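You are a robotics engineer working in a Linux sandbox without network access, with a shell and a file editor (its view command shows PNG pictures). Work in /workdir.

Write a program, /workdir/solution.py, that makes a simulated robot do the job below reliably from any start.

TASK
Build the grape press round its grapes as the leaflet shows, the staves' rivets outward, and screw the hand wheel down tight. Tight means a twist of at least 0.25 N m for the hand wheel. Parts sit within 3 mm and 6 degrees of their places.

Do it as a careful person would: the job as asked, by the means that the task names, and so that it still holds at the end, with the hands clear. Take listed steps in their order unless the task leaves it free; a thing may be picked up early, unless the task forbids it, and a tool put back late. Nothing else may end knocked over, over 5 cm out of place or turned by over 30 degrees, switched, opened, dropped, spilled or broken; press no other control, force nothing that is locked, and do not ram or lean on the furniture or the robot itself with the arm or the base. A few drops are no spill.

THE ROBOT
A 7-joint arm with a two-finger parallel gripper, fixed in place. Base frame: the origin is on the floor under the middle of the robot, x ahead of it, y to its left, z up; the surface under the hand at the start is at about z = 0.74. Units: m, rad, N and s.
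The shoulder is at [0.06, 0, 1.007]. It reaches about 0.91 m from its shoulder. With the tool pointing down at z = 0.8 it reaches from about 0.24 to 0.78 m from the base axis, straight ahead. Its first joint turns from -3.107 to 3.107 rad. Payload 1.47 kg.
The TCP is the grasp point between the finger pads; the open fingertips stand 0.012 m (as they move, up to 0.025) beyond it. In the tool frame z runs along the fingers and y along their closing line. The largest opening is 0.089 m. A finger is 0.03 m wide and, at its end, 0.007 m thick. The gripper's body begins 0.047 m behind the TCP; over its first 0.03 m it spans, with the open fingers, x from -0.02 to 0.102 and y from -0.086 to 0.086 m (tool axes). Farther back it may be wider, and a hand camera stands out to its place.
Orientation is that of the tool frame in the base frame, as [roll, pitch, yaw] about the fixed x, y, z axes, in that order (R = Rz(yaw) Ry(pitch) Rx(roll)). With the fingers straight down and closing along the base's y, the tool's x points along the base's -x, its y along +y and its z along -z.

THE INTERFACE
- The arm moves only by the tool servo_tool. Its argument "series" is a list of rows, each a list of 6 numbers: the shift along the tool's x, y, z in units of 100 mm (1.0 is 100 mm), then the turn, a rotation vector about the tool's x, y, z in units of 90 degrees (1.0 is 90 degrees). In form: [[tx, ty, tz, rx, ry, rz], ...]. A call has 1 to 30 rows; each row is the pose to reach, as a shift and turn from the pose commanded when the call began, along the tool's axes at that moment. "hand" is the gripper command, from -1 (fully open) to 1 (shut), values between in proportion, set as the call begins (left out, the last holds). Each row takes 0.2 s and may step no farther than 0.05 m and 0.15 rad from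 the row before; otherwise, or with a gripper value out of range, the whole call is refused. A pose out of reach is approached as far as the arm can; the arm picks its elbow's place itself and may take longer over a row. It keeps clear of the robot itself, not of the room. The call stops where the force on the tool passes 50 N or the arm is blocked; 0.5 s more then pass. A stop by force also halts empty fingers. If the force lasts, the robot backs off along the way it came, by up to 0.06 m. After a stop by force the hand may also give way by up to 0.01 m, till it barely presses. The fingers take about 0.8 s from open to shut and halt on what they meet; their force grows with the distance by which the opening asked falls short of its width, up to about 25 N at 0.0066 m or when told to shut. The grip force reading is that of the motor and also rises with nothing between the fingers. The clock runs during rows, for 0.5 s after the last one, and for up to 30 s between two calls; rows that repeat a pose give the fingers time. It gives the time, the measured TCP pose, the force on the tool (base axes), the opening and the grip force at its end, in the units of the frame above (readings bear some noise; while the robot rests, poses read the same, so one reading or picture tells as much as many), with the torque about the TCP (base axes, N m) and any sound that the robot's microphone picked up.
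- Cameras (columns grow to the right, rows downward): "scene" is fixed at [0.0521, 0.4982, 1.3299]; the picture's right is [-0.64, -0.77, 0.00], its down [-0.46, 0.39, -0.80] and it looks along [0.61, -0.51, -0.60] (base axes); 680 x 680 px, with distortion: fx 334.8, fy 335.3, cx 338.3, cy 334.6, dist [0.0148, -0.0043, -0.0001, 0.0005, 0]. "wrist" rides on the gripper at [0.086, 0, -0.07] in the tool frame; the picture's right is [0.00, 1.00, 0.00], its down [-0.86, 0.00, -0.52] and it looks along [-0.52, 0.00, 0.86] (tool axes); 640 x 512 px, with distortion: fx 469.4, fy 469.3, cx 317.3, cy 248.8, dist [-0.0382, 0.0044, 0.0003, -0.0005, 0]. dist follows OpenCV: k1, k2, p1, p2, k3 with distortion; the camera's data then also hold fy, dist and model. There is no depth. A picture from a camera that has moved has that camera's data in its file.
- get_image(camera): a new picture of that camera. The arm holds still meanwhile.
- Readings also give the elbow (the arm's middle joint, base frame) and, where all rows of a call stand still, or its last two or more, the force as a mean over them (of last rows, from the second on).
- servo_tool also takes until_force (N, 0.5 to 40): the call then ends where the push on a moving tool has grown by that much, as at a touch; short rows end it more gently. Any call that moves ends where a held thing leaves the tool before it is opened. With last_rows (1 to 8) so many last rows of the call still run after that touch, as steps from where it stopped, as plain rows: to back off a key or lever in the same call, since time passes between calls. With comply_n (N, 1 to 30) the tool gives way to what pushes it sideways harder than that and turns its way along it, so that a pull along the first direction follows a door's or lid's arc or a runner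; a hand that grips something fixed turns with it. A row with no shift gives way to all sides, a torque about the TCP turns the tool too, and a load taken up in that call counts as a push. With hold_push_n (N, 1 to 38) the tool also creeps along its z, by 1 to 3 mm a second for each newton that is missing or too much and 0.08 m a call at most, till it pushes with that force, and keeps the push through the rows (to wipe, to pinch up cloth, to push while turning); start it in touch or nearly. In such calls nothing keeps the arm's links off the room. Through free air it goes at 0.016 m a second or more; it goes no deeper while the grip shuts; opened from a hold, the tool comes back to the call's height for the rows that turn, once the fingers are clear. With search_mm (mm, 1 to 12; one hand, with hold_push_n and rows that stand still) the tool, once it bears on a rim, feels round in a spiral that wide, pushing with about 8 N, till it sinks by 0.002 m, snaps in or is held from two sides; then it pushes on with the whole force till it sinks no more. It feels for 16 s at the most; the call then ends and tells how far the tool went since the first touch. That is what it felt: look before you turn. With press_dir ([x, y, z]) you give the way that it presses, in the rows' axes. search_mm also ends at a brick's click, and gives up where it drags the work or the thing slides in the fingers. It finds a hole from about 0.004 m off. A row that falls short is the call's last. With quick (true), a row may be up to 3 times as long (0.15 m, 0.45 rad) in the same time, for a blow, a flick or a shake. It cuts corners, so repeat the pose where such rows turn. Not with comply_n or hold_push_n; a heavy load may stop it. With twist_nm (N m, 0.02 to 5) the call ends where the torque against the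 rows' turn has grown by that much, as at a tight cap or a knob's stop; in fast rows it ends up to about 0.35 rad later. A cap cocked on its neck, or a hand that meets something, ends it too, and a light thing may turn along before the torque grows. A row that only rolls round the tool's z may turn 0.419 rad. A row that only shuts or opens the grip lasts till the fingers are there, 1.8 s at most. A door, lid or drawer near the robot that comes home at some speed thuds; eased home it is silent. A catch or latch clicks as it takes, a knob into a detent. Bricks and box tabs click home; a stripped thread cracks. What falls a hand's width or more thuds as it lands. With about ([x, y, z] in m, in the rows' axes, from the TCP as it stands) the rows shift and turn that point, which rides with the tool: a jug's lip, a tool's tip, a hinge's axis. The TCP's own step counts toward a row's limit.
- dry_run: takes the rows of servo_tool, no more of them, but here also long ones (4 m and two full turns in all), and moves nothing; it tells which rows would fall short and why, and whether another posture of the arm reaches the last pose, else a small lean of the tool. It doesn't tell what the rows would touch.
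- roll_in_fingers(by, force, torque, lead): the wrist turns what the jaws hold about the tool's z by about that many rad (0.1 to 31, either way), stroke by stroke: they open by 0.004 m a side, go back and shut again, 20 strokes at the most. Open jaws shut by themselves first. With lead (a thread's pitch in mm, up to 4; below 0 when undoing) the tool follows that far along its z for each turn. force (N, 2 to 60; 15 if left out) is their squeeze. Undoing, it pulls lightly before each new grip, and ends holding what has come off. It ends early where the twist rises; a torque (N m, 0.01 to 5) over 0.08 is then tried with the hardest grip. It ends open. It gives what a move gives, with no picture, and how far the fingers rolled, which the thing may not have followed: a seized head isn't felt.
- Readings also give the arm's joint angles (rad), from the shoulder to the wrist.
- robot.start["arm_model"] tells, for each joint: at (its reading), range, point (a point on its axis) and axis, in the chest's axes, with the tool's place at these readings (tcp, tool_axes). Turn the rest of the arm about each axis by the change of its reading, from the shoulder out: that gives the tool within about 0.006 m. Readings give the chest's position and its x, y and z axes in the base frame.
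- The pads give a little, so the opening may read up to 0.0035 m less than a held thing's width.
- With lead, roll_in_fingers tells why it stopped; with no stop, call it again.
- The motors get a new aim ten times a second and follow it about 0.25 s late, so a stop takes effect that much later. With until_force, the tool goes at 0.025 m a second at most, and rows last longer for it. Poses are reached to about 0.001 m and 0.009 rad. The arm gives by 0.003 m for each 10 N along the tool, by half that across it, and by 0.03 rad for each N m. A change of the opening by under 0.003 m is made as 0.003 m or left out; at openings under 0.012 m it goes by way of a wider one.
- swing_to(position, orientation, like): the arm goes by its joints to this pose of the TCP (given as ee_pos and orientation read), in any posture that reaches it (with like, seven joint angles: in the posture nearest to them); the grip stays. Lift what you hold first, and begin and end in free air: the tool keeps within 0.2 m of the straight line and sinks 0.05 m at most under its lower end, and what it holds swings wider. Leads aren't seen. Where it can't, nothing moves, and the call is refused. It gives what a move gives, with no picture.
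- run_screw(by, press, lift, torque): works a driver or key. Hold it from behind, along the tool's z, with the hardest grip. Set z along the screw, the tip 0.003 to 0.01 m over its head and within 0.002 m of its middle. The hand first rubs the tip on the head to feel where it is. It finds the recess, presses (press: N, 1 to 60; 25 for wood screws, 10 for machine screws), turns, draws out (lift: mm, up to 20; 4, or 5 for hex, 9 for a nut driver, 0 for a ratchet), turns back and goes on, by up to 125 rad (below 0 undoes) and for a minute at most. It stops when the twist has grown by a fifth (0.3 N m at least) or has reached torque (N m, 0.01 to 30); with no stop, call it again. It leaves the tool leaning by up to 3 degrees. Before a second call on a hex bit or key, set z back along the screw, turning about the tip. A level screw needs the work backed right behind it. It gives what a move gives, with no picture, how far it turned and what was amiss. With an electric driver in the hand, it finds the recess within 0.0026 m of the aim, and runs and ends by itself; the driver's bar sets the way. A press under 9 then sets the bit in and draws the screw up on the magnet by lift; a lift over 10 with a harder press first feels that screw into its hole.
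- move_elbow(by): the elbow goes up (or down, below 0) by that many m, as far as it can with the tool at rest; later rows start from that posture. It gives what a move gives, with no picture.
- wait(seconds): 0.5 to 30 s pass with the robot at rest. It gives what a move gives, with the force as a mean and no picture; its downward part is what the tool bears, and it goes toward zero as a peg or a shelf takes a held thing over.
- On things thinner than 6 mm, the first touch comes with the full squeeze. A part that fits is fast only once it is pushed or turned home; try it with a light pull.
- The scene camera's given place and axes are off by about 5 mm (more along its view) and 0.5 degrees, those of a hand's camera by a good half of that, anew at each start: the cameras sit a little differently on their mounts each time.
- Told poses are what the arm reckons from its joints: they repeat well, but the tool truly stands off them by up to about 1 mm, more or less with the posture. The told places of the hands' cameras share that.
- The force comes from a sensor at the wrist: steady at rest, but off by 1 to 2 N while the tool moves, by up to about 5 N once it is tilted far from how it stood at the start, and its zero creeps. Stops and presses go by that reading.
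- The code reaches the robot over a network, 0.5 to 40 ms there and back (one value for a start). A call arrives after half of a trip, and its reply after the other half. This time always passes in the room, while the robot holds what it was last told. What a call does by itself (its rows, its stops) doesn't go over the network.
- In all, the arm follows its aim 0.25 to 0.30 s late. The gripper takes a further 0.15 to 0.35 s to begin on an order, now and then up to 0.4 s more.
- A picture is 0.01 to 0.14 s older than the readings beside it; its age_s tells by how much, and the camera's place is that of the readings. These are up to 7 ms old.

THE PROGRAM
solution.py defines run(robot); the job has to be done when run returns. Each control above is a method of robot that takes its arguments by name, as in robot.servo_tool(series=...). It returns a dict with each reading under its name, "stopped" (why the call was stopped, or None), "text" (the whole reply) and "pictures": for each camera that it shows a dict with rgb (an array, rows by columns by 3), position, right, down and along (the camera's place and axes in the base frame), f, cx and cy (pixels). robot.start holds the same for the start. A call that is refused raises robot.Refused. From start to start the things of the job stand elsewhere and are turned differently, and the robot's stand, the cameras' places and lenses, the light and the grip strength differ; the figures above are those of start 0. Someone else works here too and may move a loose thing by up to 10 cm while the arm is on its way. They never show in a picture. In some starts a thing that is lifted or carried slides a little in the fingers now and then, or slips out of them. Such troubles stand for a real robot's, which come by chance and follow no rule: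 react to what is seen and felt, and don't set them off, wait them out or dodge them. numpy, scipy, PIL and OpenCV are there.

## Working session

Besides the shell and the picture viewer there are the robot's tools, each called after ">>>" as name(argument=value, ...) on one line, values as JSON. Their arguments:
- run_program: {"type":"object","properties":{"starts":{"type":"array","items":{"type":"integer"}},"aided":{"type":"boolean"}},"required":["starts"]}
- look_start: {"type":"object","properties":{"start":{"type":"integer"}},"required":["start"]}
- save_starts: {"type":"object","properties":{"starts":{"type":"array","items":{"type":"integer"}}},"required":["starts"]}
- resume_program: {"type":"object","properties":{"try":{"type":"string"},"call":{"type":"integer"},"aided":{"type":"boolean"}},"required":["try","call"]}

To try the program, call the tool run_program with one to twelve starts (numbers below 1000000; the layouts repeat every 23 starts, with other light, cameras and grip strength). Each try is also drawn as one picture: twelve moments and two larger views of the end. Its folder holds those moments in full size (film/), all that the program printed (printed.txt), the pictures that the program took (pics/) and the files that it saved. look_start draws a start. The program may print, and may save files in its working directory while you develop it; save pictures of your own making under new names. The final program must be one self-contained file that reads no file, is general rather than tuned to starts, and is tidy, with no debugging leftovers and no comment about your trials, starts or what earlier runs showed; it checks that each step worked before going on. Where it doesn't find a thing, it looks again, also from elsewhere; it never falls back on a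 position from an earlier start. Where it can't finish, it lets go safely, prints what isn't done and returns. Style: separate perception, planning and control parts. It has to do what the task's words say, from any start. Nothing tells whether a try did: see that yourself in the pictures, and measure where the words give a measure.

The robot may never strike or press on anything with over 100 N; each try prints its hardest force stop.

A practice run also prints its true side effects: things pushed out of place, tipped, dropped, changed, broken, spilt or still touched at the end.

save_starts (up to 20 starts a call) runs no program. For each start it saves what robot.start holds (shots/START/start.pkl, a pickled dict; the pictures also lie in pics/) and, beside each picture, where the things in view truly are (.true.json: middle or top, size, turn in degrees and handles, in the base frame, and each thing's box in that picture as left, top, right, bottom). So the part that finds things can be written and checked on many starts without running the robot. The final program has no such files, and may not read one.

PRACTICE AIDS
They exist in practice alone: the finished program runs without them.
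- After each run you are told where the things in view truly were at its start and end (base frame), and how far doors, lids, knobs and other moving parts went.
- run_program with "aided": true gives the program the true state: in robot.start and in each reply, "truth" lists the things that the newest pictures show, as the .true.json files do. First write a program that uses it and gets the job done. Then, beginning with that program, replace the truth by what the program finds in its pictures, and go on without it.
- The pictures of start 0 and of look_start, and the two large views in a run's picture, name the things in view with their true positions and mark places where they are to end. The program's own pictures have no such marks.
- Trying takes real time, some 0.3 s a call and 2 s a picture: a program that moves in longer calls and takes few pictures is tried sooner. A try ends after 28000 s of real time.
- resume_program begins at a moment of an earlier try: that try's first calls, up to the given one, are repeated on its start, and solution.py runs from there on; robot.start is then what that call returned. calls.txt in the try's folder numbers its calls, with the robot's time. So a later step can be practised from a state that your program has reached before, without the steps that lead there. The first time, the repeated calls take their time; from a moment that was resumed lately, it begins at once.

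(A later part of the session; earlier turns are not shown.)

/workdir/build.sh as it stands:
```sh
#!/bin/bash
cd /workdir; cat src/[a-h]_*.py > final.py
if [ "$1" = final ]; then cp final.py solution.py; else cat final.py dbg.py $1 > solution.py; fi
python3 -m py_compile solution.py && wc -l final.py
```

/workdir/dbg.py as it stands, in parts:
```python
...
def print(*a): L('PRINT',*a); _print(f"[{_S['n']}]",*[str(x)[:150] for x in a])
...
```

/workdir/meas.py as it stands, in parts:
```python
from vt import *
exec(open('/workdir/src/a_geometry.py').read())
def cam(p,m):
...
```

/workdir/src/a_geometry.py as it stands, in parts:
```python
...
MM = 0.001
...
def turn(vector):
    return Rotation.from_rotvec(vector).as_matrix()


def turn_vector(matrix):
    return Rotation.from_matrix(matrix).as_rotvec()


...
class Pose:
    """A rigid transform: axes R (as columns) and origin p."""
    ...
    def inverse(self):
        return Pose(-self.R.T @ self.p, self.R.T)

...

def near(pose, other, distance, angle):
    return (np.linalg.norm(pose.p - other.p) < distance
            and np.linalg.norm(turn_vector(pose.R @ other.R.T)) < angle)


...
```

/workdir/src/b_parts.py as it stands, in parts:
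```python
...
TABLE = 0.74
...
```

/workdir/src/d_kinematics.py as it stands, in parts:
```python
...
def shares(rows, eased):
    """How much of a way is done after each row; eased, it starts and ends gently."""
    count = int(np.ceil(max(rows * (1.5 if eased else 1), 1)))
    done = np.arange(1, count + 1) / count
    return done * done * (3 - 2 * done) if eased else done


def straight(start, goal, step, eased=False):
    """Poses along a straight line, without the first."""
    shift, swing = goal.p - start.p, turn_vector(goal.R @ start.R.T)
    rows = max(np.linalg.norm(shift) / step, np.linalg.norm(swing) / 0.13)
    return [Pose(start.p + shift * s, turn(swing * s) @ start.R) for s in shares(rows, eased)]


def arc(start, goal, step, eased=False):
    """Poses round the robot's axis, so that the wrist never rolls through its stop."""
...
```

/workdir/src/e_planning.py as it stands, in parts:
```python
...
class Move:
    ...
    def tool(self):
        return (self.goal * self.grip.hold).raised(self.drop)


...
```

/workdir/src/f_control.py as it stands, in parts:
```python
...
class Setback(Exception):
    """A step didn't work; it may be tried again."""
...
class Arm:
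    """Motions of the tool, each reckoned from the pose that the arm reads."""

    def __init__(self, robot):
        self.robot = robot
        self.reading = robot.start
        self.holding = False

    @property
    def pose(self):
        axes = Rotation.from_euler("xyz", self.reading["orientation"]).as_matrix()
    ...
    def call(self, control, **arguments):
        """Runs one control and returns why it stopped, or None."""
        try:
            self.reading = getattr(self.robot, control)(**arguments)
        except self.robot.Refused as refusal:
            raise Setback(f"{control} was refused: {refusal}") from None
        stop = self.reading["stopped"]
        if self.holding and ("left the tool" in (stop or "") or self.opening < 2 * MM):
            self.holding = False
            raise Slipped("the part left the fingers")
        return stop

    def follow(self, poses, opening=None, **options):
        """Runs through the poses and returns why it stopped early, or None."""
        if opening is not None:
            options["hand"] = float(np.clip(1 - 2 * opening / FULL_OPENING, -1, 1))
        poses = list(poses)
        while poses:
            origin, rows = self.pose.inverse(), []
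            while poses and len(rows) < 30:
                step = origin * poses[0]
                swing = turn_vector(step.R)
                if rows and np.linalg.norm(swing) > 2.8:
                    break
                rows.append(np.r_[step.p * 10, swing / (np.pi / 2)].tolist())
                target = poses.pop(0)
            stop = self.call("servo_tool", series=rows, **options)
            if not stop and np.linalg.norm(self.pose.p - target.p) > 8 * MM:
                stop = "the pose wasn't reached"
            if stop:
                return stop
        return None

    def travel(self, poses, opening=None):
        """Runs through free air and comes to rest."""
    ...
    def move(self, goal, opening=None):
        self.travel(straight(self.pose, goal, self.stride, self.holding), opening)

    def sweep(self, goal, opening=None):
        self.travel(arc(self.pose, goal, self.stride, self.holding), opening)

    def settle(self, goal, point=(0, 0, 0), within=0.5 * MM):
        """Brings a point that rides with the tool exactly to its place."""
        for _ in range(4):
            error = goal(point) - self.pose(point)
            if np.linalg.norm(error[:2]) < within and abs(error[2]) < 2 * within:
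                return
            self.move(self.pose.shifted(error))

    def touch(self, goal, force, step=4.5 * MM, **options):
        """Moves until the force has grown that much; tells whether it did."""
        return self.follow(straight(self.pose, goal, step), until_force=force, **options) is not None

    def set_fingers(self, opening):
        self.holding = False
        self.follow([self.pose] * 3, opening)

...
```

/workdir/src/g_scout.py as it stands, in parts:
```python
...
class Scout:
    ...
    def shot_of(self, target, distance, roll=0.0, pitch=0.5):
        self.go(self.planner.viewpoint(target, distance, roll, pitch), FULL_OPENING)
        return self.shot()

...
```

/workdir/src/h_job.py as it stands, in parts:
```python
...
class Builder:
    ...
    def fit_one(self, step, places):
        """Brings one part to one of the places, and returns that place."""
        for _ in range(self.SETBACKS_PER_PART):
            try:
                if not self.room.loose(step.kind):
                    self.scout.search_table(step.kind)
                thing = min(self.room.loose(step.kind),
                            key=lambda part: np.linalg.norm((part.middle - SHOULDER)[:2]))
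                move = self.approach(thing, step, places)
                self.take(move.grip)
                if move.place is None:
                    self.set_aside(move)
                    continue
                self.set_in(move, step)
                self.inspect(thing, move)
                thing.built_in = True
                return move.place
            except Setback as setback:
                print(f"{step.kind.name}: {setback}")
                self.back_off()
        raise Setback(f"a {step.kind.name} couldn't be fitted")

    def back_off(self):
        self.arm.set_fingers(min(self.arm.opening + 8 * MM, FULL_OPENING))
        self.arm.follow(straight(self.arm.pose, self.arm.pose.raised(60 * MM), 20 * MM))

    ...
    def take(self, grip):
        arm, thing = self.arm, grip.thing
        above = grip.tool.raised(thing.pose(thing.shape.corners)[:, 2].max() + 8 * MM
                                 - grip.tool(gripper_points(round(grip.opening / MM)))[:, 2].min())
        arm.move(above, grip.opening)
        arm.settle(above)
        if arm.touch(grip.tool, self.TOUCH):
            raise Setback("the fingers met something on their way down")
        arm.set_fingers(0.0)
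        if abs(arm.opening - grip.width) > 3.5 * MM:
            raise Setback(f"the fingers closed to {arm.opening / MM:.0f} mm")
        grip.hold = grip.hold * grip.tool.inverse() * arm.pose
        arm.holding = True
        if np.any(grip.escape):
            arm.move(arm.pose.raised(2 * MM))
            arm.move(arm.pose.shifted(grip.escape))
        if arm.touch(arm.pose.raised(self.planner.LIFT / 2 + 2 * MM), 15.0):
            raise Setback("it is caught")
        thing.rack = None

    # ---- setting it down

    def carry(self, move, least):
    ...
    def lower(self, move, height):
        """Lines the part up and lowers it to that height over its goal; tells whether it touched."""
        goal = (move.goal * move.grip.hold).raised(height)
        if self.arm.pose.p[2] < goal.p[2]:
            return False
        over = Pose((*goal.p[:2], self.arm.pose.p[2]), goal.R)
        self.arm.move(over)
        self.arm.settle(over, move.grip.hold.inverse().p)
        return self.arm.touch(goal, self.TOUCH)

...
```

View /workdir/runs/017_start48/film.png

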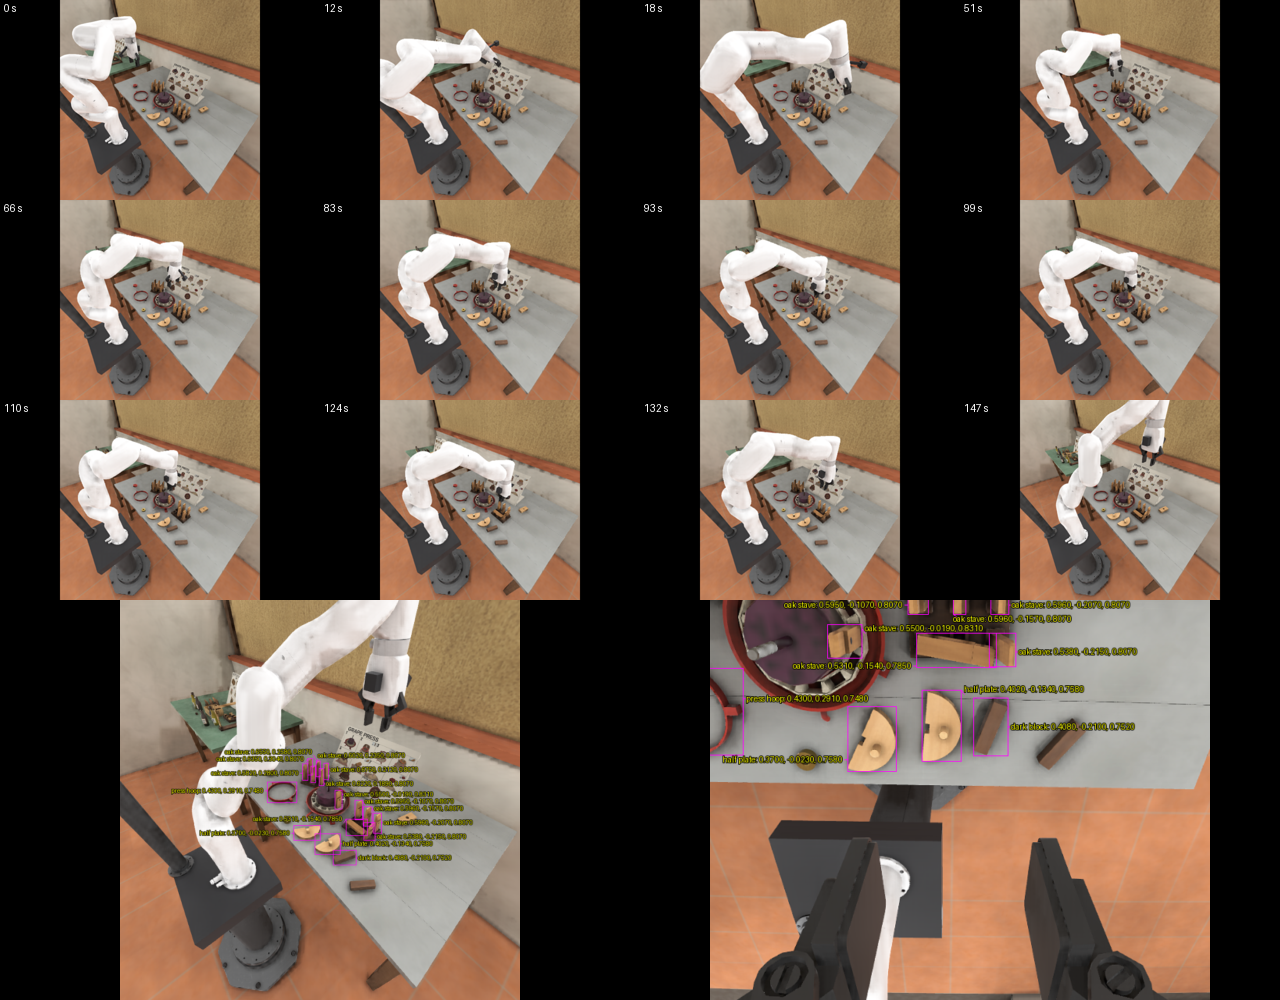

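```bash
cd /workdir && grep '^go' runs/006_start0/printed.txt | awk -F'err' '{print substr($1,1,32), substr($2,1,40)}' | sed -n 10,70p
```

```text
go [0.5814 0.2422 0.96  ]   [ 0.1  0.1 -0.3] [ 0. -0.  0.] None [0.
go [0.5814 0.2422 0.911 ]   [-0.4 -0.3 -0.3] [ 0. -0.  0.] None [0.
go [0.5814 0.2422 0.861 ]   [-0.2 -0.2 -0.2] [ 0. -0.  0.] None [0.
go [0.5814 0.2422 0.861 ]   [-0.3 -0.3 -0.3] [ 0. -0.  0.] None [0.
go [0.5814 0.2422 0.886 ]   [-0.1 -0.1 -0.3] [ 0. -0.  0.] None [0.
go [0.5814 0.2422 0.985 ]   [-0.3 -0.  -0.9] [1. 2. 0.] None [0.323
go [0.4731 0.048  0.985 ]   [-0.6 -0.3 -0.1] [ 0. -4. -1.] None [0.
go [0.4831 0.0481 0.9578]   [ 0.  -0.2  0.7] [ 0. -2. -3.] None [0.
go [0.4831 0.0481 0.9118]   [-0.2 -0.3  0.1] [ 0. -4. -3.] None [0.
go [0.4828 0.0484 0.9117]   [-0.1 -0.7  0.1] [ 0. -2. -3.] None [0.
go [0.483  0.0488 0.9117]   [0.4 0.2 0. ] [ 0. -2. -1.] None [0.089
go [0.4825 0.0479 0.9118]   [ 0.2 -0.1 -0.3] [ 0. -4. -3.] None [0.
go [0.4825 0.0479 0.8818]   [0.4 0.6 6. ] [ 7. -4. -4.] stopped in 
go [0.4829 0.0485 0.8878]   [-0.4 -0.8 -0.4] [-7.  5.  1.] None [0.
go [0.4829 0.0485 0.9278]   [-0.4  0.   0.2] [-7.  4.  1.] None [0.
go [0.4829 0.0485 0.96  ]   [ 0.  -0.1  0.5] [-7.  4.  1.] None [0.
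go [0.5857 0.292  0.96  ]   [-1.2  0.7 -2.5] [-8.  7. -2.] None [0.
go [0.5857 0.292  0.911 ]   [-1.  -0.3 -1.8] [-6.  6.  1.] None [0.
go [0.5857 0.292  0.861 ]   [-1.  -0.2 -2.8] [-6.  8.  1.] None [0.
go [0.5868 0.2923 0.8638]   [-1.2 -0.9 -2. ] [-6.  8.  1.] None [0.
go [0.5869 0.2929 0.863 ]   [-1.5 -1.1 -2.7] [-6.  6.  1.] None [0.
go [0.5872 0.2931 0.8637]   [-1.2 -0.5 -2.5] [-6.  8.  1.] None [0.
go [0.5872 0.2931 0.8637]   [-1.3 -0.5 -2.5] [-6.  8.  1.] None [0.
go [0.5872 0.2931 0.8887]   [-1.2 -0.2 -2.5] [-6.  8.  1.] None [0.
go [0.5857 0.292  0.985 ]   [-1.3  0.6 -3.3] [-8. 10.  1.] None [0.
go [0.483  0.0866 0.985 ]   [-0.7 -0.1 -0.8] [-9.  3.  4.] None [0.
go [0.4917 0.0817 0.9578]   [-0.2  0.1  0. ] [-7.  2.  2.] None [0.
go [0.4917 0.0817 0.9118]   [-0.6 -0.2 -0.9] [-7.  2.  4.] None [0.
go [0.4925 0.0826 0.9127]   [-0.9 -0.  -0.7] [-7.  2.  4.] None [0.
go [0.4928 0.0825 0.9125]   [-1.3  0.  -0.7] [-7.  2.  4.] None [0.
go [0.4933 0.0824 0.9125]   [-0.9 -0.8 -0.4] [-7.  2.  4.] None [0.
go [0.4933 0.0824 0.8825]   [-0.8  0.2  2.4] [-5.  5.  2.] stopped 
go [0.4925 0.0826 0.8849]   [-0.6 -0.5 -0.7] [-2.  1.  2.] None [0.
go [0.4925 0.0826 0.9249]   [ 0.  -0.6  0. ] [0. 0. 0.] None [0.136
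go [0.4925 0.0826 0.96  ]   [-0.5 -0.8 -0.3] [0. 0. 0.] None [0.136
go [0.5901 0.3418 0.96  ]   [-0.6  0.1 -1.1] [-4. -2. -3.] None [0.
go [0.5901 0.3418 0.911 ]   [-0.7 -1.  -0.5] [-4. -2. -1.] None [0.
go [0.5901 0.3418 0.861 ]   [ 0.  -0.4  0.2] [-4. -2. -1.] None [0.
go [0.5901 0.3423 0.8608]   [-0.1 -1.  -0.9] [-4. -2. -1.] None [0.
go [0.5902 0.3428 0.8619]   [-0.5 -0.1  0.2] [-4. -2. -1.] None [0.
go [0.5906 0.342  0.8608]   [-0.7 -0.8 -0.2] [-4. -2. -1.] None [0.
go [0.5906 0.342  0.8608]   [-0.7 -0.8 -0.3] [-4. -2. -1.] None [0.
go [0.5906 0.342  0.8858]   [-0.2 -0.6 -0.6] [-4. -2. -1.] None [0.
go [0.5901 0.3418 0.985 ]   [-0.8 -0.5  0.4] [-2. -2. -1.] None [0.
go [0.5109 0.1151 0.985 ]   [-0.9 -0.7 -0.8] [1. 1. 2.] None [0.178
go [0.516  0.1065 0.9578]   [ 0.3 -1.2  0.3] [1. 1. 0.] None [0.168
go [0.516  0.1065 0.9118]   [ 0.2 -0.4  0.1] [ 2. -1.  0.] None [0.
go [0.5157 0.1066 0.9117]   [ 0.1 -0.5  0.1] [1. 1. 0.] None [0.169
go [0.5159 0.1068 0.9117]   [-0.1 -0.7  0.2] [1. 1. 0.] None [0.169
go [0.5162 0.107  0.9116]   [-0.4 -0.9  0.3] [1. 1. 0.] None [0.169
go [0.5162 0.107  0.8816]   [0.  0.2 2.7] [-3. -2. -1.] stopped in 
go [0.5162 0.1072 0.8843]   [-0.7 -0.8 -1. ] [-1.  2.  1.] None [0.
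go [0.5162 0.1072 0.9243]   [ 0.3 -1.4  0. ] [ 1. -2. -0.] None [0.
go [0.5162 0.1072 0.96  ]   [-1.2 -0.9 -0.1] [0. 0. 0.] None [0.168
go [0.6392 0.2372 0.96  ]   [ 0.1 -0.6  0.7] [ 4. -0.  1.] None [0.
go [0.6392 0.2372 0.911 ]   [-0.7 -0.6 -0.3] [2. 2. 1.] None [0.337
go [0.6392 0.2372 0.861 ]   [-0.3 -1.   0.5] [ 2. -0.  3.] None [0.
go [0.6394 0.2381 0.8605]   [-0.5 -0.4 -0.5] [2. 2. 3.] None [0.339
go [0.6397 0.2376 0.8615]   [-0.1 -0.7 -0.3] [2. 2. 3.] None [0.337
go [0.6392 0.2379 0.8613]   [-0.7  0.  -0.2] [4. 2. 3.] None [0.339
go [0.6392 0.2379 0.8613]   [-0.8 -0.1 -0.3] [2. 2. 3.] None [0.34,
```

```bash
cd /workdir && python3 - <<'E'
import re
def sub(f,a,b,n=1):
    s=open(f).read(); assert s.count(a)>=1,(f,a); open(f,'w').write(s.replace(a,b))
f='src/f_control.py'
sub(f,'''    """Motions of the tool, each reckoned from the pose that the arm reads."""
''','''    """Motions of the tool. `aim` is the commanded pose, kept in step with the readings."""
''')
sub(f,'''        self.holding = False

    @property
    def pose''','''        self.aim = self.pose
        self.holding = False

    @property
    def pose''')
sub(f,'''        stop = self.reading["stopped"]
''','''        stop, self.aim = self.reading["stopped"], self.pose
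''')
sub(f,'origin, rows = self.pose.inverse(), []','origin, rows = self.aim.inverse(), []')
sub(f,'''            if stop:
                return stop
        return None
''','''            if stop:
                return stop
            self.aim = between(target, self.pose, min(1.0, 0.25 + np.linalg.norm(rows[-1]) / 1.5))
        return None
''')
s=open(f).read(); a=s.index('    def settle'); b=s.index('    def touch'); open(f,'w').write(s[:a]+s[b:])
sub(f,'straight(self.pose, goal,','straight(self.aim, goal,')
sub(f,'arc(self.pose, goal,','arc(self.aim, goal,')
sub(f,'[self.pose] * 3','[self.aim] * 3')
f='src/d_kinematics.py'
sub(f,'''    shift, swing = goal.p - start.p, turn_vector(goal.R @ start.R.T)
    rows = max(np.linalg.norm(shift) / step, np.linalg.norm(swing) / 0.13)
    return [Pose(start.p + shift * s, turn(swing * s) @ start.R) for s in shares(rows, eased)]
''','''    rows = max(np.linalg.norm(goal.p - start.p) / step,
               np.linalg.norm(turn_vector(goal.R @ start.R.T)) / 0.13)
    return [between(start, goal, share) for share in shares(rows, eased)]
''')
sub('src/a_geometry.py','''def near(pose''','''def between(start, goal, share):
    return Pose(start.p + (goal.p - start.p) * share,
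                turn(turn_vector(goal.R @ start.R.T) * share) @ start.R)


def near(pose''')
f='src/h_job.py'
sub(f,'''        arm.move(above, grip.opening)
        arm.settle(above)
''','''        arm.move(above, grip.opening)
''')
sub(f,'''        self.arm.settle(over, move.grip.hold.inverse().p)
''','')
sub(f,'''        arm.holding = True
        if np.any''','''        arm.holding, start, width = True, arm.aim, arm.opening
        if np.any''')
sub(f,'''            raise Setback("it is caught")
''','''            raise Setback("it is caught")
        if abs(arm.opening - width) > 1.2 * MM:
            arm.touch(start, self.TOUCH)
            raise Setback("it slid in the fingers")
''')
sub(f,'''            except Setback as setback:
                print(f"{step.kind.name}: {setback}")
                self.back_off()
''','''            except Slipped as setback:
                print(f"{step.kind.name}: {setback}")
                spot = np.array([*self.arm.pose.p[:2], TABLE + 0.03])
                self.room.things.remove(thing)
                self.back_off()
                for roll, pitch in ((0, 0.5), (1.6, 0), (2.4, 0.2), (0, 0.12), (-1.6, 0), (-2.4, 0.2)):
                    self.scout.shot_of(spot, 0.33, roll, pitch)
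                return places[0]
            except Setback as setback:
                print(f"{step.kind.name}: {setback}")
                self.back_off()
''')
E
./build.sh
```

```text
1640 final.py
```

>>> run_program(starts=[49,50,51], aided=true)

```text
start 49: the program ran to its end; ended at 811 s after 389 calls; force stops 0; side effects: none; picture: runs/018_start49/film.png
truly, at the start (base frame, m): oak stave middle [0.583, 0.214, 0.807], turned 64.0 degrees; oak stave middle [0.561, 0.169, 0.807], turned 64.0 degrees; oak stave middle [0.539, 0.124, 0.807], turned 64.0 degrees; oak stave middle [0.635, 0.188, 0.807], turned 64.0 degrees; oak stave middle [0.613, 0.143, 0.807], turned 64.0 degrees; oak stave middle [0.591, 0.099, 0.807], turned 64.0 degrees; oak stave middle [0.53, -0.225, 0.807], turned -70.0 degrees; oak stave middle [0.547, -0.272, 0.807], turned -70.0 degrees; oak stave middle [0.564, -0.319, 0.807], turned -70.0 degrees; oak stave middle [0.585, -0.206, 0.807], turned -70.0 degrees; oak stave middle [0.602, -0.253, 0.807], turned -70.0 degrees; oak stave middle [0.619, -0.3, 0.807], turned -70.0 degrees; press hoop middle [0.328, 0.227, 0.748], turned -99.0 degrees; half plate middle [0.345, -0.133, 0.758], turned 130.0 degrees; dark block middle [0.301, -0.332, 0.752], turned -122.0 degrees; half plate middle [0.407, -0.325, 0.758], turned 175.0 degrees
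truly, at the end (base frame, m): oak stave middle [0.56, -0.015, 0.831], turned 30.0 degrees; oak stave middle [0.465, 0.011, 0.831], turned 120.0 degrees; oak stave middle [0.5, 0.019, 0.831], turned 90.0 degrees; oak stave middle [0.569, -0.05, 0.831], turned 0.0 degrees; oak stave middle [0.44, -0.015, 0.831], turned 150.0 degrees; oak stave middle [0.535, 0.01, 0.831], turned 60.0 degrees; oak stave middle [0.5, -0.12, 0.831], turned -90.0 degrees; oak stave middle [0.465, -0.11, 0.831], turned -120.0 degrees; oak stave middle [0.44, -0.085, 0.831], turned -150.0 degrees; oak stave middle [0.535, -0.11, 0.831], turned -60.0 degrees; oak stave middle [0.56, -0.085, 0.831], turned -30.0 degrees; oak stave middle [0.431, -0.05, 0.831], turned -180.0 degrees; press hoop middle [0.501, -0.049, 0.864], turned -90.0 degrees; half plate middle [0.501, -0.02, 0.864], turned 90.0 degrees; dark block middle [0.475, -0.055, 0.874], turned -89.0 degrees; half plate middle [0.5, -0.08, 0.864], turned -90.0 degrees
[384] time: 688.0
ee_pos: [0.499, -0.0504, 0.9533]
orientation: [-3.129, -0.002, -0.297]
force: [-0.3, 1.0, 0.3]
mean force: [-0.28, 0.91, 0.31]
ft_torque: 
[385] time: 743.1
ee_pos: [0.4994, -0.0505, 0.9502]
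orientation: [-3.11, 0.005, -0.337]
force: [-0.3, 0.9, 0.7]
mean force: [-0.33, 1.17, 0.6]
ft_torque: [-
[386] time: 797.3
ee_pos: [0.4996, -0.0498, 0.948]
orientation: [-3.11, 0.004, -0.372]
force: [-0.2, 1.1, 0.7]
mean force: [-0.31, 1.13, 0.69]
ft_torque: [-
[387] time: 810.3
ee_pos: [0.4992, -0.0503, 0.9484]
orientation: [-3.133, 0.009, -0.676]
force: [-0.2, 1.1, 0.7]
mean force: [-0.2, 1.15, 0.72]
ft_torque: [
[389] The press is built.

start 50: the program ran to its end; ended at 867 s after 422 calls; force stops 0; side effects: none; picture: runs/018_start50/film.png
truly, at the start (base frame, m): oak stave middle [0.495, 0.426, 0.807], turned 99.0 degrees; oak stave middle [0.502, 0.376, 0.807], turned 99.0 degrees; oak stave middle [0.51, 0.327, 0.807], turned 99.0 degrees; oak stave middle [0.552, 0.434, 0.807], turned 99.0 degrees; oak stave middle [0.56, 0.385, 0.807], turned 99.0 degrees; oak stave middle [0.567, 0.336, 0.807], turned 99.0 degrees; oak stave middle [0.535, 0.085, 0.807], turned -89.0 degrees; oak stave middle [0.536, 0.035, 0.807], turned -89.0 degrees; oak stave middle [0.536, -0.015, 0.807], turned -89.0 degrees; oak stave middle [0.593, 0.086, 0.807], turned -89.0 degrees; oak stave middle [0.594, 0.036, 0.807], turned -89.0 degrees; oak stave middle [0.594, -0.014, 0.807], turned -89.0 degrees; press hoop middle [0.326, 0.443, 0.748], turned -163.0 degrees; half plate middle [0.341, 0.087, 0.758], turned 94.0 degrees; dark block middle [0.351, -0.196, 0.752], turned -64.0 degrees; half plate middle [0.359, -0.024, 0.758], turned 84.0 degrees
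truly, at the end (base frame, m): oak stave middle [0.535, 0.26, 0.831], turned 60.0 degrees; oak stave middle [0.44, 0.235, 0.831], turned 150.0 degrees; oak stave middle [0.466, 0.26, 0.831], turned 120.0 degrees; oak stave middle [0.56, 0.234, 0.831], turned 30.0 degrees; oak stave middle [0.431, 0.2, 0.831], turned 180.0 degrees; oak stave middle [0.5, 0.27, 0.831], turned 90.0 degrees; oak stave middle [0.561, 0.165, 0.831], turned -30.0 degrees; oak stave middle [0.5, 0.13, 0.831], turned -90.0 degrees; oak stave middle [0.535, 0.14, 0.831], turned -60.0 degrees; oak stave middle [0.44, 0.165, 0.831], turned -150.0 degrees; oak stave middle [0.569, 0.2, 0.831], turned 0.0 degrees; oak stave middle [0.466, 0.14, 0.831], turned -120.0 degrees; press hoop middle [0.501, 0.2, 0.864], turned 90.0 degrees; half plate middle [0.5, 0.231, 0.864], turned 90.0 degrees; dark block middle [0.477, 0.205, 0.874], turned 94.0 degrees; half plate middle [0.5, 0.17, 0.864], turned -90.0 degrees
[417] time: 728.5
ee_pos: [0.4998, 0.2001, 0.957]
orientation: [-3.133, -0.046, 0.742]
force: [0.2, -0.1, 0.1]
mean force: [0.17, 0.03, 0.03]
ft_torque: [0.
[418] time: 783.4
ee_pos: [0.4994, 0.1997, 0.9532]
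orientation: [-3.128, -0.045, 0.709]
force: [0.2, -0.2, -0.1]
mean force: [0.06, 0.02, -0.15]
ft_torque: 
[419] time: 839.5
ee_pos: [0.4992, 0.1995, 0.95]
orientation: [-3.124, -0.042, 0.674]
force: [0.4, 0.2, 0.1]
mean force: [0.24, 0.34, -0.1]
ft_torque: [-0.0
[420] time: 865.7
ee_pos: [0.4998, 0.2, 0.9492]
orientation: [-3.13, -0.044, 0.475]
force: [0.4, 0.0, -0.1]
mean force: [0.38, 0.11, -0.14]
ft_torque: [-0.0
[422] The press is built.

start 51: the program ran to its end; ended at 868 s after 402 calls; force stops 0; side effects: none; picture: runs/018_start51/film.png
truly, at the start (base frame, m): oak stave middle [0.692, 0.345, 0.807], turned 59.0 degrees; oak stave middle [0.666, 0.303, 0.807], turned 59.0 degrees; oak stave middle [0.64, 0.26, 0.807], turned 59.0 degrees; oak stave middle [0.741, 0.315, 0.807], turned 59.0 degrees; oak stave middle [0.715, 0.273, 0.807], turned 59.0 degrees; oak stave middle [0.69, 0.23, 0.807], turned 59.0 degrees; oak stave middle [0.642, -0.108, 0.807], turned -88.0 degrees; oak stave middle [0.643, -0.158, 0.807], turned -88.0 degrees; oak stave middle [0.645, -0.208, 0.807], turned -88.0 degrees; oak stave middle [0.7, -0.106, 0.807], turned -88.0 degrees; oak stave middle [0.701, -0.156, 0.807], turned -88.0 degrees; oak stave middle [0.703, -0.206, 0.807], turned -88.0 degrees; press hoop middle [0.486, 0.283, 0.748], turned -85.0 degrees; half plate middle [0.459, -0.059, 0.758], turned 157.0 degrees; dark block middle [0.536, -0.194, 0.752], turned -56.0 degrees; half plate middle [0.557, -0.368, 0.758], turned 15.0 degrees
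truly, at the end (base frame, m): oak stave middle [0.66, 0.085, 0.831], turned 30.0 degrees; oak stave middle [0.635, 0.11, 0.831], turned 60.0 degrees; oak stave middle [0.6, 0.12, 0.831], turned 90.0 degrees; oak stave middle [0.531, 0.05, 0.831], turned 180.0 degrees; oak stave middle [0.54, 0.085, 0.831], turned 150.0 degrees; oak stave middle [0.566, 0.11, 0.831], turned 120.0 degrees; oak stave middle [0.6, -0.02, 0.831], turned -90.0 degrees; oak stave middle [0.565, -0.01, 0.831], turned -121.0 degrees; oak stave middle [0.635, -0.01, 0.831], turned -60.0 degrees; oak stave middle [0.66, 0.015, 0.831], turned -30.0 degrees; oak stave middle [0.54, 0.015, 0.831], turned -150.0 degrees; oak stave middle [0.669, 0.05, 0.831], turned 0.0 degrees; press hoop middle [0.601, 0.05, 0.864], turned -92.0 degrees; half plate middle [0.601, 0.081, 0.864], turned 90.0 degrees; dark block middle [0.574, 0.056, 0.874], turned 91.0 degrees; half plate middle [0.601, 0.019, 0.864], turned -90.0 degrees
[340] cross block: the fingers closed to 0 mm
[397] time: 730.5
ee_pos: [0.5997, 0.0497, 0.957]
orientation: [-3.14, -0.028, 0.216]
force: [-0.3, -0.7, -0.5]
mean force: [-0.29, -0.65, -0.49]
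ft_torque:
[398] time: 785.1
ee_pos: [0.6004, 0.0498, 0.953]
orientation: [-3.136, -0.033, 0.169]
force: [-0.5, -0.6, -0.4]
mean force: [-0.46, -0.42, -0.46]
ft_torque
[399] time: 839.5
ee_pos: [0.6, 0.0497, 0.9493]
orientation: [-3.135, -0.031, 0.129]
force: [-0.8, -0.5, -0.7]
mean force: [-0.67, -0.41, -0.68]
ft_torque: 
[400] time: 866.3
ee_pos: [0.5998, 0.0502, 0.9488]
orientation: [3.129, -0.028, 0.984]
force: [-0.4, -0.4, -0.5]
mean force: [-0.26, -0.29, -0.49]
ft_torque
[402] The press is built.
```

```bash
cd /workdir; grep -n 'next_move hoop' runs/018_start49/log.txt | head -1; awk '/next_move hoop/{f=1} f' runs/018_start49/log.txt | grep -v picture | cut -c1-190 | sed -n 1,140p | sed 's/servo_tool/s/; s/ \[[-0-9., ]*\] J3/ J3/; s/the force on the tool changed.*/touch/'
```

```text
367:[252 t412] next_move hoop from (328.4,226.3,0.0,80.8,t0.0) lean 0.00 roll 0.5 open 24 esc [0. 0. 0.] to (499.9,-50.3,116.0,89.9,t0.0) drop 30  0.1s
[252 t412] next_move hoop from (328.4,226.3,0.0,80.8,t0.0) lean 0.00 roll 0.5 open 24 esc [0. 0. 0.] to (499.9,-50.3,116.0,89.9,t0.0) drop 30  0.1s
[253 t416]   s 16 {'hand': 0.47} (300.7,295.2,236.8,20.8,t0.1) w23.1 F [0.0, 0.9, 0.4] J3 0.3 
[254 t418]   s 5 {} (301.2,296.4,96.5,21.2,t0.3) w23.1 F [0.0, 1.1, 0.3] J3 0.4 
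[255 t418] near hoop 0.57 d[0.0, 0.0, 0.0]r[0.0, 0.0, 0.0] 0.0s
[255 t418] refine hoop (328.6,225.5,0.0,80.9,t0.0) fit 0.76 d[0.2, -0.8, 0.0]r[-0.0, 0.0, 0.1] 0.0s
[255 t418] next_move hoop from (328.6,225.5,0.0,80.9,t0.0) lean 0.00 roll 0.5 open 24 esc [0. 0. 0.] to (499.9,-50.3,116.0,89.9,t0.0) drop 30  0.1s
[256 t419]   s 3 {'hand': 0.47} (302.2,295.7,49.6,20.8,t0.2) w23.1 F [0.2, 1.0, 0.6] J3 0.4 
[257 t421]   s 5 {'until_force': 6.0} (302.1,295.4,27.4,20.8,t0.2) w23.1 F [0.1, 1.1, 0.5] J3 0.4 
[258 t422]   s 3 {'hand': 1.0} (302.0,295.4,27.4,20.8,t0.2) w5.3 F [-0.3, 1.5, 0.6] J3 0.4 
[259 t424]   s 5 {'until_force': 15.0} (301.7,294.9,49.2,20.8,t0.3) w5.3 F [-0.2, 0.8, -1.8] J3 0.4 
[260 t427]   s 12 {} (302.3,295.4,245.5,20.8,t0.3) w5.3 F [-0.1, 1.0, -1.8] J3 0.3 
[261 t431]   s 20 {} (462.7,13.8,245.4,29.7,t0.1) w5.3 F [0.0, 1.1, -1.8] J3 -0.1 
[262 t433]   s 5 {} (462.1,14.6,184.9,29.7,t0.1) w5.3 F [0.1, 0.8, -1.6] J3 -0.1 
[263 t433] hold_seen hoop fit 0.47 origin d[-0.3, 0.2, 1.3]r[0.4, -0.3, -0.1] at pads d[-0.3, 0.3, 0.8]r[0.4, -0.3, -0.1] 0.0s
[264 t434]   s 2 {} (463.0,14.4,185.2,29.7,t0.1) w5.3 F [0.1, 1.1, -1.7] J3 -0.1 
[265 t435]   s 3 {'until_force': 6.0} (463.0,14.6,172.0,29.7,t0.1) w5.3 F [0.1, 1.0, -1.7] J3 -0.1 
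[265 t435] height_over_goal 28.5 0.0s
[266 t437]   s 3 {'hand': 0.66} (462.9,14.9,172.6,30.2,t0.1) w14.7 F [-0.1, 0.9, 0.4] J3 -0.1 
[267 t438]   s 3 {} (462.7,15.5,262.7,30.2,t0.1) w14.7 F [-0.2, 1.0, 0.3] J3 -0.1 
[268 t438] refine hoop (500.6,-50.0,116.1,90.5,t0.4) fit 0.49 d[0.7, 0.4, 0.1]r[-0.4, 0.1, 0.6] 0.0s
[268 t438] next_move half plate from (364.2,-156.9,0.0,129.8,t0.0) lean 0.12 roll 0.1 open 34 esc [0. 0. 0.] to (499.9,-50.3,105.5,89.9,t0.0) drop 0  0.3s
[269 t440]   s 9 {'hand': 0.23} (343.2,-131.9,262.6,-20.3,t7.0) w34.0 F [0.0, 1.1, 0.5] J3 -0.2 
[270 t442]   s 5 {} (341.9,-131.9,116.0,-20.2,t6.9) w34.0 F [0.0, 1.1, 0.5] J3 -0.3 
[271 t442] near half plate 0.90 d[0.0, 0.0, 0.0]r[0.0, 0.0, 0.0] 0.0s
[271 t442] refine half plate (364.2,-156.5,0.0,130.0,t0.0) fit 0.87 d[-0.1, 0.3, -0.0]r[0.0, 0.0, 0.2] 0.0s
[271 t442] next_move half plate from (364.2,-156.5,0.0,130.0,t0.0) lean 0.12 roll 0.1 open 34 esc [0. 0. 0.] to (499.9,-50.3,105.5,89.9,t0.0) drop 0  0.2s
[272 t443]   s 2 {'hand': 0.23} (342.0,-131.2,70.7,-20.1,t6.9) w34.0 F [-0.1, 1.2, 0.4] J3 -0.3 
[273 t445]   s 6 {'until_force': 6.0} (342.6,-131.6,45.1,-19.7,t6.7) w34.0 F [-0.1, 1.1, 0.4] J3 -0.4 
[274 t447]   s 3 {'hand': 1.0} (342.6,-131.5,45.0,-19.7,t6.7) w16.0 F [-0.3, 1.1, 0.4] J3 -0.4 
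[275 t448]   s 5 {'until_force': 15.0} (342.6,-131.4,67.3,-19.7,t6.7) w16.0 F [-0.1, 1.2, -0.1] J3 -0.3 
[276 t451]   s 12 {} (343.1,-131.8,268.2,-19.7,t6.7) w16.0 F [-0.1, 1.0, -0.1] J3 -0.2 
[277 t455]   s 13 {} (499.3,-17.0,269.6,-59.8,t6.4) w16.0 F [-0.1, 1.1, -0.2] J3 0.1 
[278 t456]   s 2 {} (498.7,-18.0,253.0,-59.7,t6.7) w16.0 F [-0.3, 1.0, -0.2] J3 0.1 
[279 t456] hold_seen half plate fit 0.76 origin d[-0.4, -0.4, -0.1]r[0.1, -0.3, 0.2] at pads d[-0.2, -0.4, -0.2]r[0.1, -0.3, 0.2] 0.0s
[280 t456]   s 2 {} (499.7,-17.9,253.5,-59.7,t7.4) w16.0 F [-0.1, 1.0, -0.2] J3 0.1 
[281 t460]   s 14 {'until_force': 6.0} (499.3,-17.9,194.5,-59.7,t7.4) w16.0 F [-0.2, 1.0, 0.0] J3 0.1 
[282 t461]   s 2 {} (499.3,-18.0,193.7,-59.3,t6.7) w16.0 F [-0.2, 1.1, -0.1] J3 0.1 
[283 t464]   s 11 {'until_force': 6.0} (499.5,-17.7,151.1,-59.4,t6.9) w16.0 F [-0.2, 1.0, 0.8] J3 0.1 stopped in row 11: touch
[283 t464] height_over_goal 0.7 0.0s
[284 t466]   s 3 {'hand': 0.5} (499.5,-17.7,151.1,-59.4,t6.9) w22.1 F [-0.2, 1.0, 0.6] J3 0.1 
[285 t467]   s 3 {} (499.2,-17.0,241.0,-59.4,t7.0) w22.1 F [-0.3, 1.0, 0.2] J3 0.1 
[286 t467] refine half plate (500.6,-50.5,105.7,90.3,t0.1) fit 0.52 d[0.4, -0.2, 0.3]r[0.1, -0.1, 0.4] 0.0s
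[286 t467] next_move half plate from (436.7,-328.2,0.0,174.9,t0.0) lean 0.12 roll 0.1 open 34 esc [0. 0. 0.] to (499.9,-50.3,105.5,-90.1,t0.0) drop 0  0.2s
[287 t469]   s 9 {'hand': 0.23} (403.4,-325.3,241.5,-35.1,t6.8) w34.0 F [-0.1, 1.0, 0.3] J3 -0.4 
[288 t471]   s 4 {} (403.3,-324.6,114.9,-35.1,t6.6) w34.0 F [-0.1, 0.9, 0.6] J3 -0.4 
[289 t471] near half plate 0.89 d[0.0, 0.0, 0.0]r[0.0, 0.0, 0.0] 0.0s
[289 t471] refine half plate (436.5,-327.9,0.0,174.9,t0.0) fit 0.81 d[-0.2, 0.4, -0.0]r[-0.0, 0.0, 0.0] 0.0s
[289 t471] next_move half plate from (436.5,-327.9,0.0,174.9,t0.0) lean 0.12 roll 0.1 open 34 esc [0. 0. 0.] to (499.9,-50.3,105.5,-90.1,t0.0) drop 0  0.2s
[290 t472]   s 2 {'hand': 0.23} (404.2,-324.5,71.3,-35.1,t6.8) w34.0 F [-0.1, 1.0, 0.5] J3 -0.3 
[291 t474]   s 6 {'until_force': 6.0} (403.2,-324.9,46.0,-35.1,t7.2) w34.0 F [-0.3, 1.0, 0.6] J3 -0.3 
[292 t475]   s 3 {'hand': 1.0} (403.3,-325.0,46.1,-35.1,t7.2) w16.0 F [-0.2, 0.9, 0.6] J3 -0.3 
[293 t477]   s 5 {'until_force': 15.0} (403.5,-324.9,68.2,-35.1,t7.2) w16.0 F [-0.2, 1.1, -0.2] J3 -0.3 
[294 t480]   s 11 {} (403.9,-324.5,254.6,-35.1,t7.2) w16.0 F [-0.2, 1.0, -0.4] J3 -0.4 
[295 t485]   s 22 {} (499.2,-84.0,254.5,60.1,t7.2) w16.0 F [-0.1, 1.1, -0.2] J3 -0.2 
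[296 t485] hold_seen half plate fit 0.81 origin d[-0.2, 1.3, 0.0]r[-0.7, -0.2, -0.3] at pads d[-0.0, 1.0, -0.2]r[-0.7, -0.2, -0.3] 0.0s
[297 t486]   s 2 {} (499.2,-83.1,254.8,59.5,t7.4) w16.0 F [-0.2, 0.9, -0.3] J3 -0.2 
[298 t489]   s 14 {'until_force': 6.0} (499.4,-82.9,195.4,59.5,t7.4) w16.0 F [-0.2, 1.1, -0.2] J3 -0.2 
[299 t490]   s 2 {} (499.4,-84.0,195.3,59.5,t7.4) w16.0 F [-0.3, 1.0, -0.3] J3 -0.2 
[300 t493]   s 11 {'until_force': 6.0} (499.1,-83.5,152.2,59.6,t7.6) w16.0 F [-0.3, 1.0, 0.9] J3 -0.2 stopped in row 11: touch
[300 t493] height_over_goal 0.8 0.0s
[301 t494]   s 3 {'hand': 0.5} (499.1,-83.5,152.2,59.6,t7.6) w22.1 F [-0.3, 1.1, 0.4] J3 -0.2 
[302 t496]   s 3 {} (499.9,-83.4,242.6,59.6,t7.5) w22.1 F [-0.3, 1.1, 0.3] J3 -0.2 
[303 t496] refine half plate (500.1,-50.8,105.5,-90.3,t0.2) fit 0.60 d[0.1, -0.4, 0.1]r[-0.2, 0.0, -0.3] 0.0s
[303 t496] next_move dark block from (300.2,-332.2,0.0,58.3,t0.0) lean 0.00 roll 1.1 open 42 esc [0. 0. 0.] to (474.9,-50.3,121.5,89.9,t0.0) drop 11  0.2s
[304 t501]   s 23 {'hand': 0.05} (322.0,-332.4,242.7,-100.8,t0.8) w42.0 F [-0.3, 1.0, 0.3] J3 -0.3 
[305 t502]   s 4 {'hand': 0.05} (287.1,-351.7,242.2,-121.8,t0.2) w42.0 F [-0.2, 1.0, 0.2] J3 -0.4 
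[306 t504]   s 4 {} (288.2,-352.4,106.7,-121.7,t0.1) w42.0 F [-0.3, 0.9, 0.4] J3 -0.4 
[307 t504] near dark block 0.87 d[0.0, 0.0, 0.0]r[0.0, 0.0, 0.0] 0.0s
[307 t504] refine dark block (300.8,-331.8,-0.0,58.4,t0.0) fit 0.83 d[0.7, 0.3, -0.0]r[-0.0, 0.0, 0.1] 0.0s
[307 t504] next_move dark block from (300.8,-331.8,-0.0,58.4,t0.0) lean 0.00 roll 1.1 open 42 esc [0. 0. 0.] to (474.9,-50.3,121.5,89.9,t0.0) drop 11  0.1s
[308 t505]   s 3 {'hand': 0.05} (287.8,-352.3,55.8,-121.7,t0.3) w42.0 F [-0.3, 0.9, 0.4] J3 -0.4 
[309 t507]   s 5 {'until_force': 6.0} (288.5,-351.9,37.1,-121.7,t0.1) w42.0 F [-0.5, 1.0, 0.4] J3 -0.4 
[310 t508]   s 3 {'hand': 1.0} (288.8,-351.7,37.1,-121.6,t0.2) w23.9 F [-0.3, 1.1, 0.7] J3 -0.4 
[311 t510]   s 5 {'until_force': 15.0} (289.1,-352.2,59.0,-121.6,t0.2) w23.9 F [-0.3, 1.1, 0.0] J3 -0.4 
[312 t513]   s 12 {} (289.4,-351.4,246.7,-121.6,t0.2) w23.9 F [-0.3, 1.0, -0.1] J3 -0.4 
[313 t517]   s 20 {} (474.3,-73.2,245.8,-89.9,t0.2) w23.9 F [-0.2, 1.1, 0.0] J3 0.0 
[314 t517] hold_seen dark block fit 0.69 origin d[-1.6, -0.8, 1.2]r[0.2, -0.8, 0.1] at pads d[-1.3, -0.7, 1.6]r[0.2, -0.8, 0.1] 0.0s
[315 t518]   s 2 {} (474.9,-75.2,245.7,-89.9,t0.7) w23.9 F [-0.2, 1.1, 0.0] J3 0.0 
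[316 t522]   s 18 {'until_force': 6.0} (474.7,-75.0,169.3,-89.9,t0.7) w23.9 F [-0.3, 1.2, 0.0] J3 0.0 
[316 t522] height_over_goal 9.2 0.0s
[317 t524]   s 3 {'hand': 0.32} (474.6,-75.0,169.1,-89.9,t0.6) w30.0 F [-0.3, 1.2, 0.4] J3 0.0 
[318 t525]   s 3 {} (474.1,-75.1,259.7,-89.9,t0.7) w30.0 F [-0.4, 1.0, 0.1] J3 0.0 
[319 t525] refine dark block (474.7,-54.7,121.2,90.7,t0.3) fit 0.65 d[-0.2, -4.4, -0.3]r[0.3, 0.2, 0.8] 0.0s
[319 t525] next_move dark block from (423.9,-530.1,-0.0,57.8,t0.0) lean 0.00 roll 1.1 open 42 esc [0. 0. 0.] to (524.9,-50.4,121.5,89.9,t0.0) drop 11  0.1s
[320 t529]   s 14 {'hand': 0.05} (411.5,-549.5,260.8,-122.1,t0.0) w42.0 F [-0.1, 1.2, 0.3] J3 -0.3 
[321 t530]   s 5 {} (411.8,-550.2,105.6,-122.1,t0.0) w42.0 F [-0.4, 0.9, 0.1] J3 -0.3 
[322 t530] near dark block 0.87 d[0.0, 0.0, 0.0]r[0.0, 0.0, 0.0] 0.0s
[322 t530] refine dark block (423.9,-529.8,-0.0,57.7,t0.0) fit 0.71 d[0.0, 0.3, -0.0]r[-0.0, 0.0, -0.2] 0.0s
[322 t530] next_move dark block from (423.9,-529.8,-0.0,57.7,t0.0) lean 0.00 roll 1.1 open 42 esc [0. 0. 0.] to (524.9,-50.4,121.5,89.9,t0.0) drop 11  0.1s
[323 t532]   s 3 {'hand': 0.05} (411.0,-549.8,56.5,-122.6,t0.1) w42.0 F [-0.4, 0.9, 0.4] J3 -0.3 
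[324 t533]   s 5 {'until_force': 6.0} (411.5,-550.0,36.9,-122.1,t0.1) w42.0 F [-0.4, 1.1, 0.3] J3 -0.2 
[325 t535]   s 3 {'hand': 1.0} (411.4,-550.0,37.0,-122.1,t0.1) w23.9 F [-0.2, 1.0, 0.6] J3 -0.2 
[326 t537]   s 5 {'until_force': 15.0} (411.2,-549.8,59.3,-122.1,t0.1) w23.9 F [-0.4, 0.9, -0.1] J3 -0.3 
[327 t540]   s 12 {} (411.0,-549.6,247.0,-122.1,t0.1) w23.9 F [-0.4, 0.9, 0.0] J3 -0.3 
[328 t546]   s 30 {} (527.3,-78.8,245.1,-90.3,t0.1) w23.9 F [-0.2, 0.9, 0.0] J3 -0.0 
[329 t547]   s 3 {} (524.8,-74.2,247.5,-89.9,t0.1) w23.9 F [-0.2, 0.9, 0.0] J3 -0.0 
[330 t547] hold_seen dark block fit 0.77 origin d[-1.4, -1.0, 1.3]r[0.2, -0.2, -0.1] at pads d[-1.3, -1.0, 1.4]r[0.2, -0.2, -0.1] 0.0s
[331 t548]   s 2 {} (524.8,-75.5,247.2,-89.9,t0.1) w23.9 F [-0.3, 0.9, 0.0] J3 -0.0 
[332 t552]   s 18 {'until_force': 6.0} (524.1,-75.8,168.9,-89.9,t0.1) w23.9 F [-0.3, 0.9, 0.0] J3 -0.0 
[332 t552] height_over_goal 9.0 0.0s
[333 t554]   s 3 {'hand': 0.32} (524.0,-75.8,168.9,-89.9,t0.1) w30.0 F [-0.2, 0.9, 0.3] J3 -0.0 
[334 t555]   s 3 {} (523.9,-75.9,259.7,-89.9,t0.1) w30.0 F [-0.3, 1.0, 0.3] J3 -0.0 
[335 t555] refine dark block (523.6,-53.1,121.5,91.7,t0.1) fit 0.59 d[-1.3, -2.8, 0.0]r[0.1, -0.1, 1.8] 0.0s
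[335 t555] next_move cross block from (654.2,-411.4,0.0,150.8,t0.0) lean 0.12 roll 0.1 open 54 esc [0. 0. 0.] to (499.9,-50.3,145.5,179.9,t0.0) drop 0  0.1s
[336 t558]   s 11 {'hand': -0.22} (629.1,-393.3,259.7,-29.1,t6.9) w54.0 F [-0.4, 0.9, 0.5] J3 -0.0 
[337 t560]   s 5 {} (653.1,-410.7,99.7,-29.1,t6.9) w54.0 F [-0.2, 1.0, 0.3] J3 -0.0 
[338 t560] near cross block 0.91 d[0.0, 0.0, 0.0]r[0.0, 0.0, 0.0] 0.0s
[338 t560] refine cross block (654.0,-411.5,0.0,150.9,t0.0) fit 0.91 d[-0.2, -0.1, 0.0]r[0.0, 0.0, 0.1] 0.0s
[338 t560] next_move cross block from (654.0,-411.5,0.0,150.9,t0.0) lean 0.12 roll 0.1 open 54 esc [0. 0. 0.] to (499.9,-50.3,145.5,179.9,t0.0) drop 0  0.0s
[339 t561]   s 3 {'hand': -0.22} (653.1,-410.6,53.7,-29.1,t6.9) w54.0 F [-0.2, 0.9, 0.4] J3 -0.0 
[340 t563]   s 6 {'until_force': 6.0} (653.6,-410.8,30.0,-29.1,t6.9) w54.0 F [-0.3, 1.1, 0.5] J3 -0.0 
[341 t564]   s 3 {'hand': 1.0} (653.6,-410.8,30.2,-29.1,t7.0) w35.9 F [-0.5, 1.1, 0.4] J3 -0.0 
[342 t566]   s 5 {'until_force': 15.0} (653.5,-410.7,52.3,-29.1,t7.0) w35.9 F [-0.3, 1.0, -0.3] J3 -0.0 
[343 t569]   s 12 {} (641.4,-402.8,240.8,-29.1,t7.0) w35.9 F [-0.3, 1.0, -0.2] J3 -0.0 
[344 t575]   s 25 {} (499.5,-49.2,240.2,-0.3,t7.0) w35.9 F [-0.2, 1.1, -0.1] J3 0.2 
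[345 t575] hold_seen cross block fit 0.78 origin d[0.3, 0.2, -0.5]r[-0.0, -0.3, -0.1] at pads d[0.3, 0.2, -0.5]r[-0.0, -0.3, -0.1] 0.0s
[346 t576]   s 2 {} (499.3,-50.4,240.1,0.3,t6.9) w35.9 F [-0.2, 1.2, 0.0] J3 0.2 
[347 t577]   s 3 {'until_force': 6.0} (499.7,-49.6,231.5,0.2,t7.4) w35.9 F [-0.3, 1.0, 0.0] J3 0.2 
[348 t578]   s 2 {} (498.1,-50.4,231.1,-0.3,t7.5) w35.9 F [-0.3, 0.9, 0.1] J3 0.2 
[349 t581]   s 14 {'until_force': 6.0} (499.2,-50.4,176.2,-0.3,t7.4) w35.9 F [-0.3, 0.9, 5.6] J3 0.2 
[349 t581] height_over_goal 1.0 0.0s
[350 t583]   s 3 {'hand': 0.05} (499.1,-50.3,176.4,-0.3,t7.4) w42.0 F [-0.2, 1.0, 0.4] J3 0.2 
[351 t584]   s 3 {} (499.3,-49.8,264.0,-0.3,t7.5) w42.0 F [-0.1, 1.0, 0.3] J3 0.1 
[352 t584] refine cross block (500.6,-50.4,146.4,179.9,t0.1) fit 0.64 d[0.7, -0.1, 0.9]r[-0.0, -0.1, -0.1] 0.0s
[352 t584] next_move washer from (511.6,283.9,0.0,8.6,t0.0) lean 0.00 roll 0.1 open 52 esc [0. 0. 0.] to (499.9,-50.3,167.5,-30.1,t0.0) drop 0  0.4s
[353 t587]   s 10 {'hand': -0.17} (510.1,284.1,263.4,38.9,t0.1) w52.1 F [-0.1, 1.0, 0.4] J3 0.5 
[354 t589]   s 5 {} (511.5,283.5,97.1,38.3,t0.1) w52.1 F [-0.4, 0.9, 0.2] J3 0.4 
[355 t589] near washer 0.84 d[0.0, 0.0, 0.0]r[0.0, 0.0, 0.0] 0.0s
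[355 t589] refine washer (512.0,283.8,0.0,8.6,t0.0) fit 0.81 d[0.4, -0.1, 0.0]r[-0.0, 0.0, -0.0] 0.0s
[355 t589] next_move washer from (512.0,283.8,0.0,8.6,t0.0) lean 0.00 roll 0.1 open 52 esc [0. 0. 0.] to (499.9,-50.3,167.5,-30.1,t0.0) drop 0  0.4s
[356 t590]   s 3 {'hand': -0.17} (512.3,284.2,45.2,38.9,t0.4) w52.1 F [-0.3, 0.9, 0.4] J3 0.4 
[357 t592]   s 4 {'until_force': 6.0} (511.5,283.4,27.4,38.8,t0.2) w52.1 F [-0.2, 1.0, 0.6] J3 0.4 
[358 t593]   s 3 {'hand': 1.0} (511.3,283.5,27.5,38.6,t0.2) w34.4 F [-0.5, 1.1, 0.6] J3 0.4 
[359 t595]   s 5 {'until_force': 15.0} (511.7,283.1,49.5,38.6,t0.2) w34.4 F [-0.2, 0.9, -0.6] J3 0.4 
[360 t598]   s 12 {} (511.3,282.9,237.9,38.6,t0.2) w34.4 F [-0.2, 1.0, -0.7] J3 0.5 
[361 t603]   s 21 {} (499.2,-49.8,237.3,-0.1,t0.1) w34.4 F [-0.3, 1.0, -0.6] J3 0.1 
[362 t603] hold_seen washer fit 0.53 origin d[0.5, 0.2, -0.7]r[0.0, -0.7, 0.0] at pads d[0.6, 0.2, -0.7]r[0.0, -0.7, 0.0] 0.0s
[363 t604]   s 2 {} (499.1,-49.7,237.1,-0.1,t0.6) w34.4 F [-0.2, 0.9, -0.6] J3 0.1 
[364 t605]   s 3 {'until_force': 6.0} (498.2,-50.1,227.4,-0.1,t0.6) w34.4 F [-0.2, 0.9, -0.5] J3 0.1 
[365 t606]   s 2 {} (498.3,-50.1,227.2,-0.1,t0.6) w34.4 F [-0.2, 0.9, -0.6] J3 0.1 
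```

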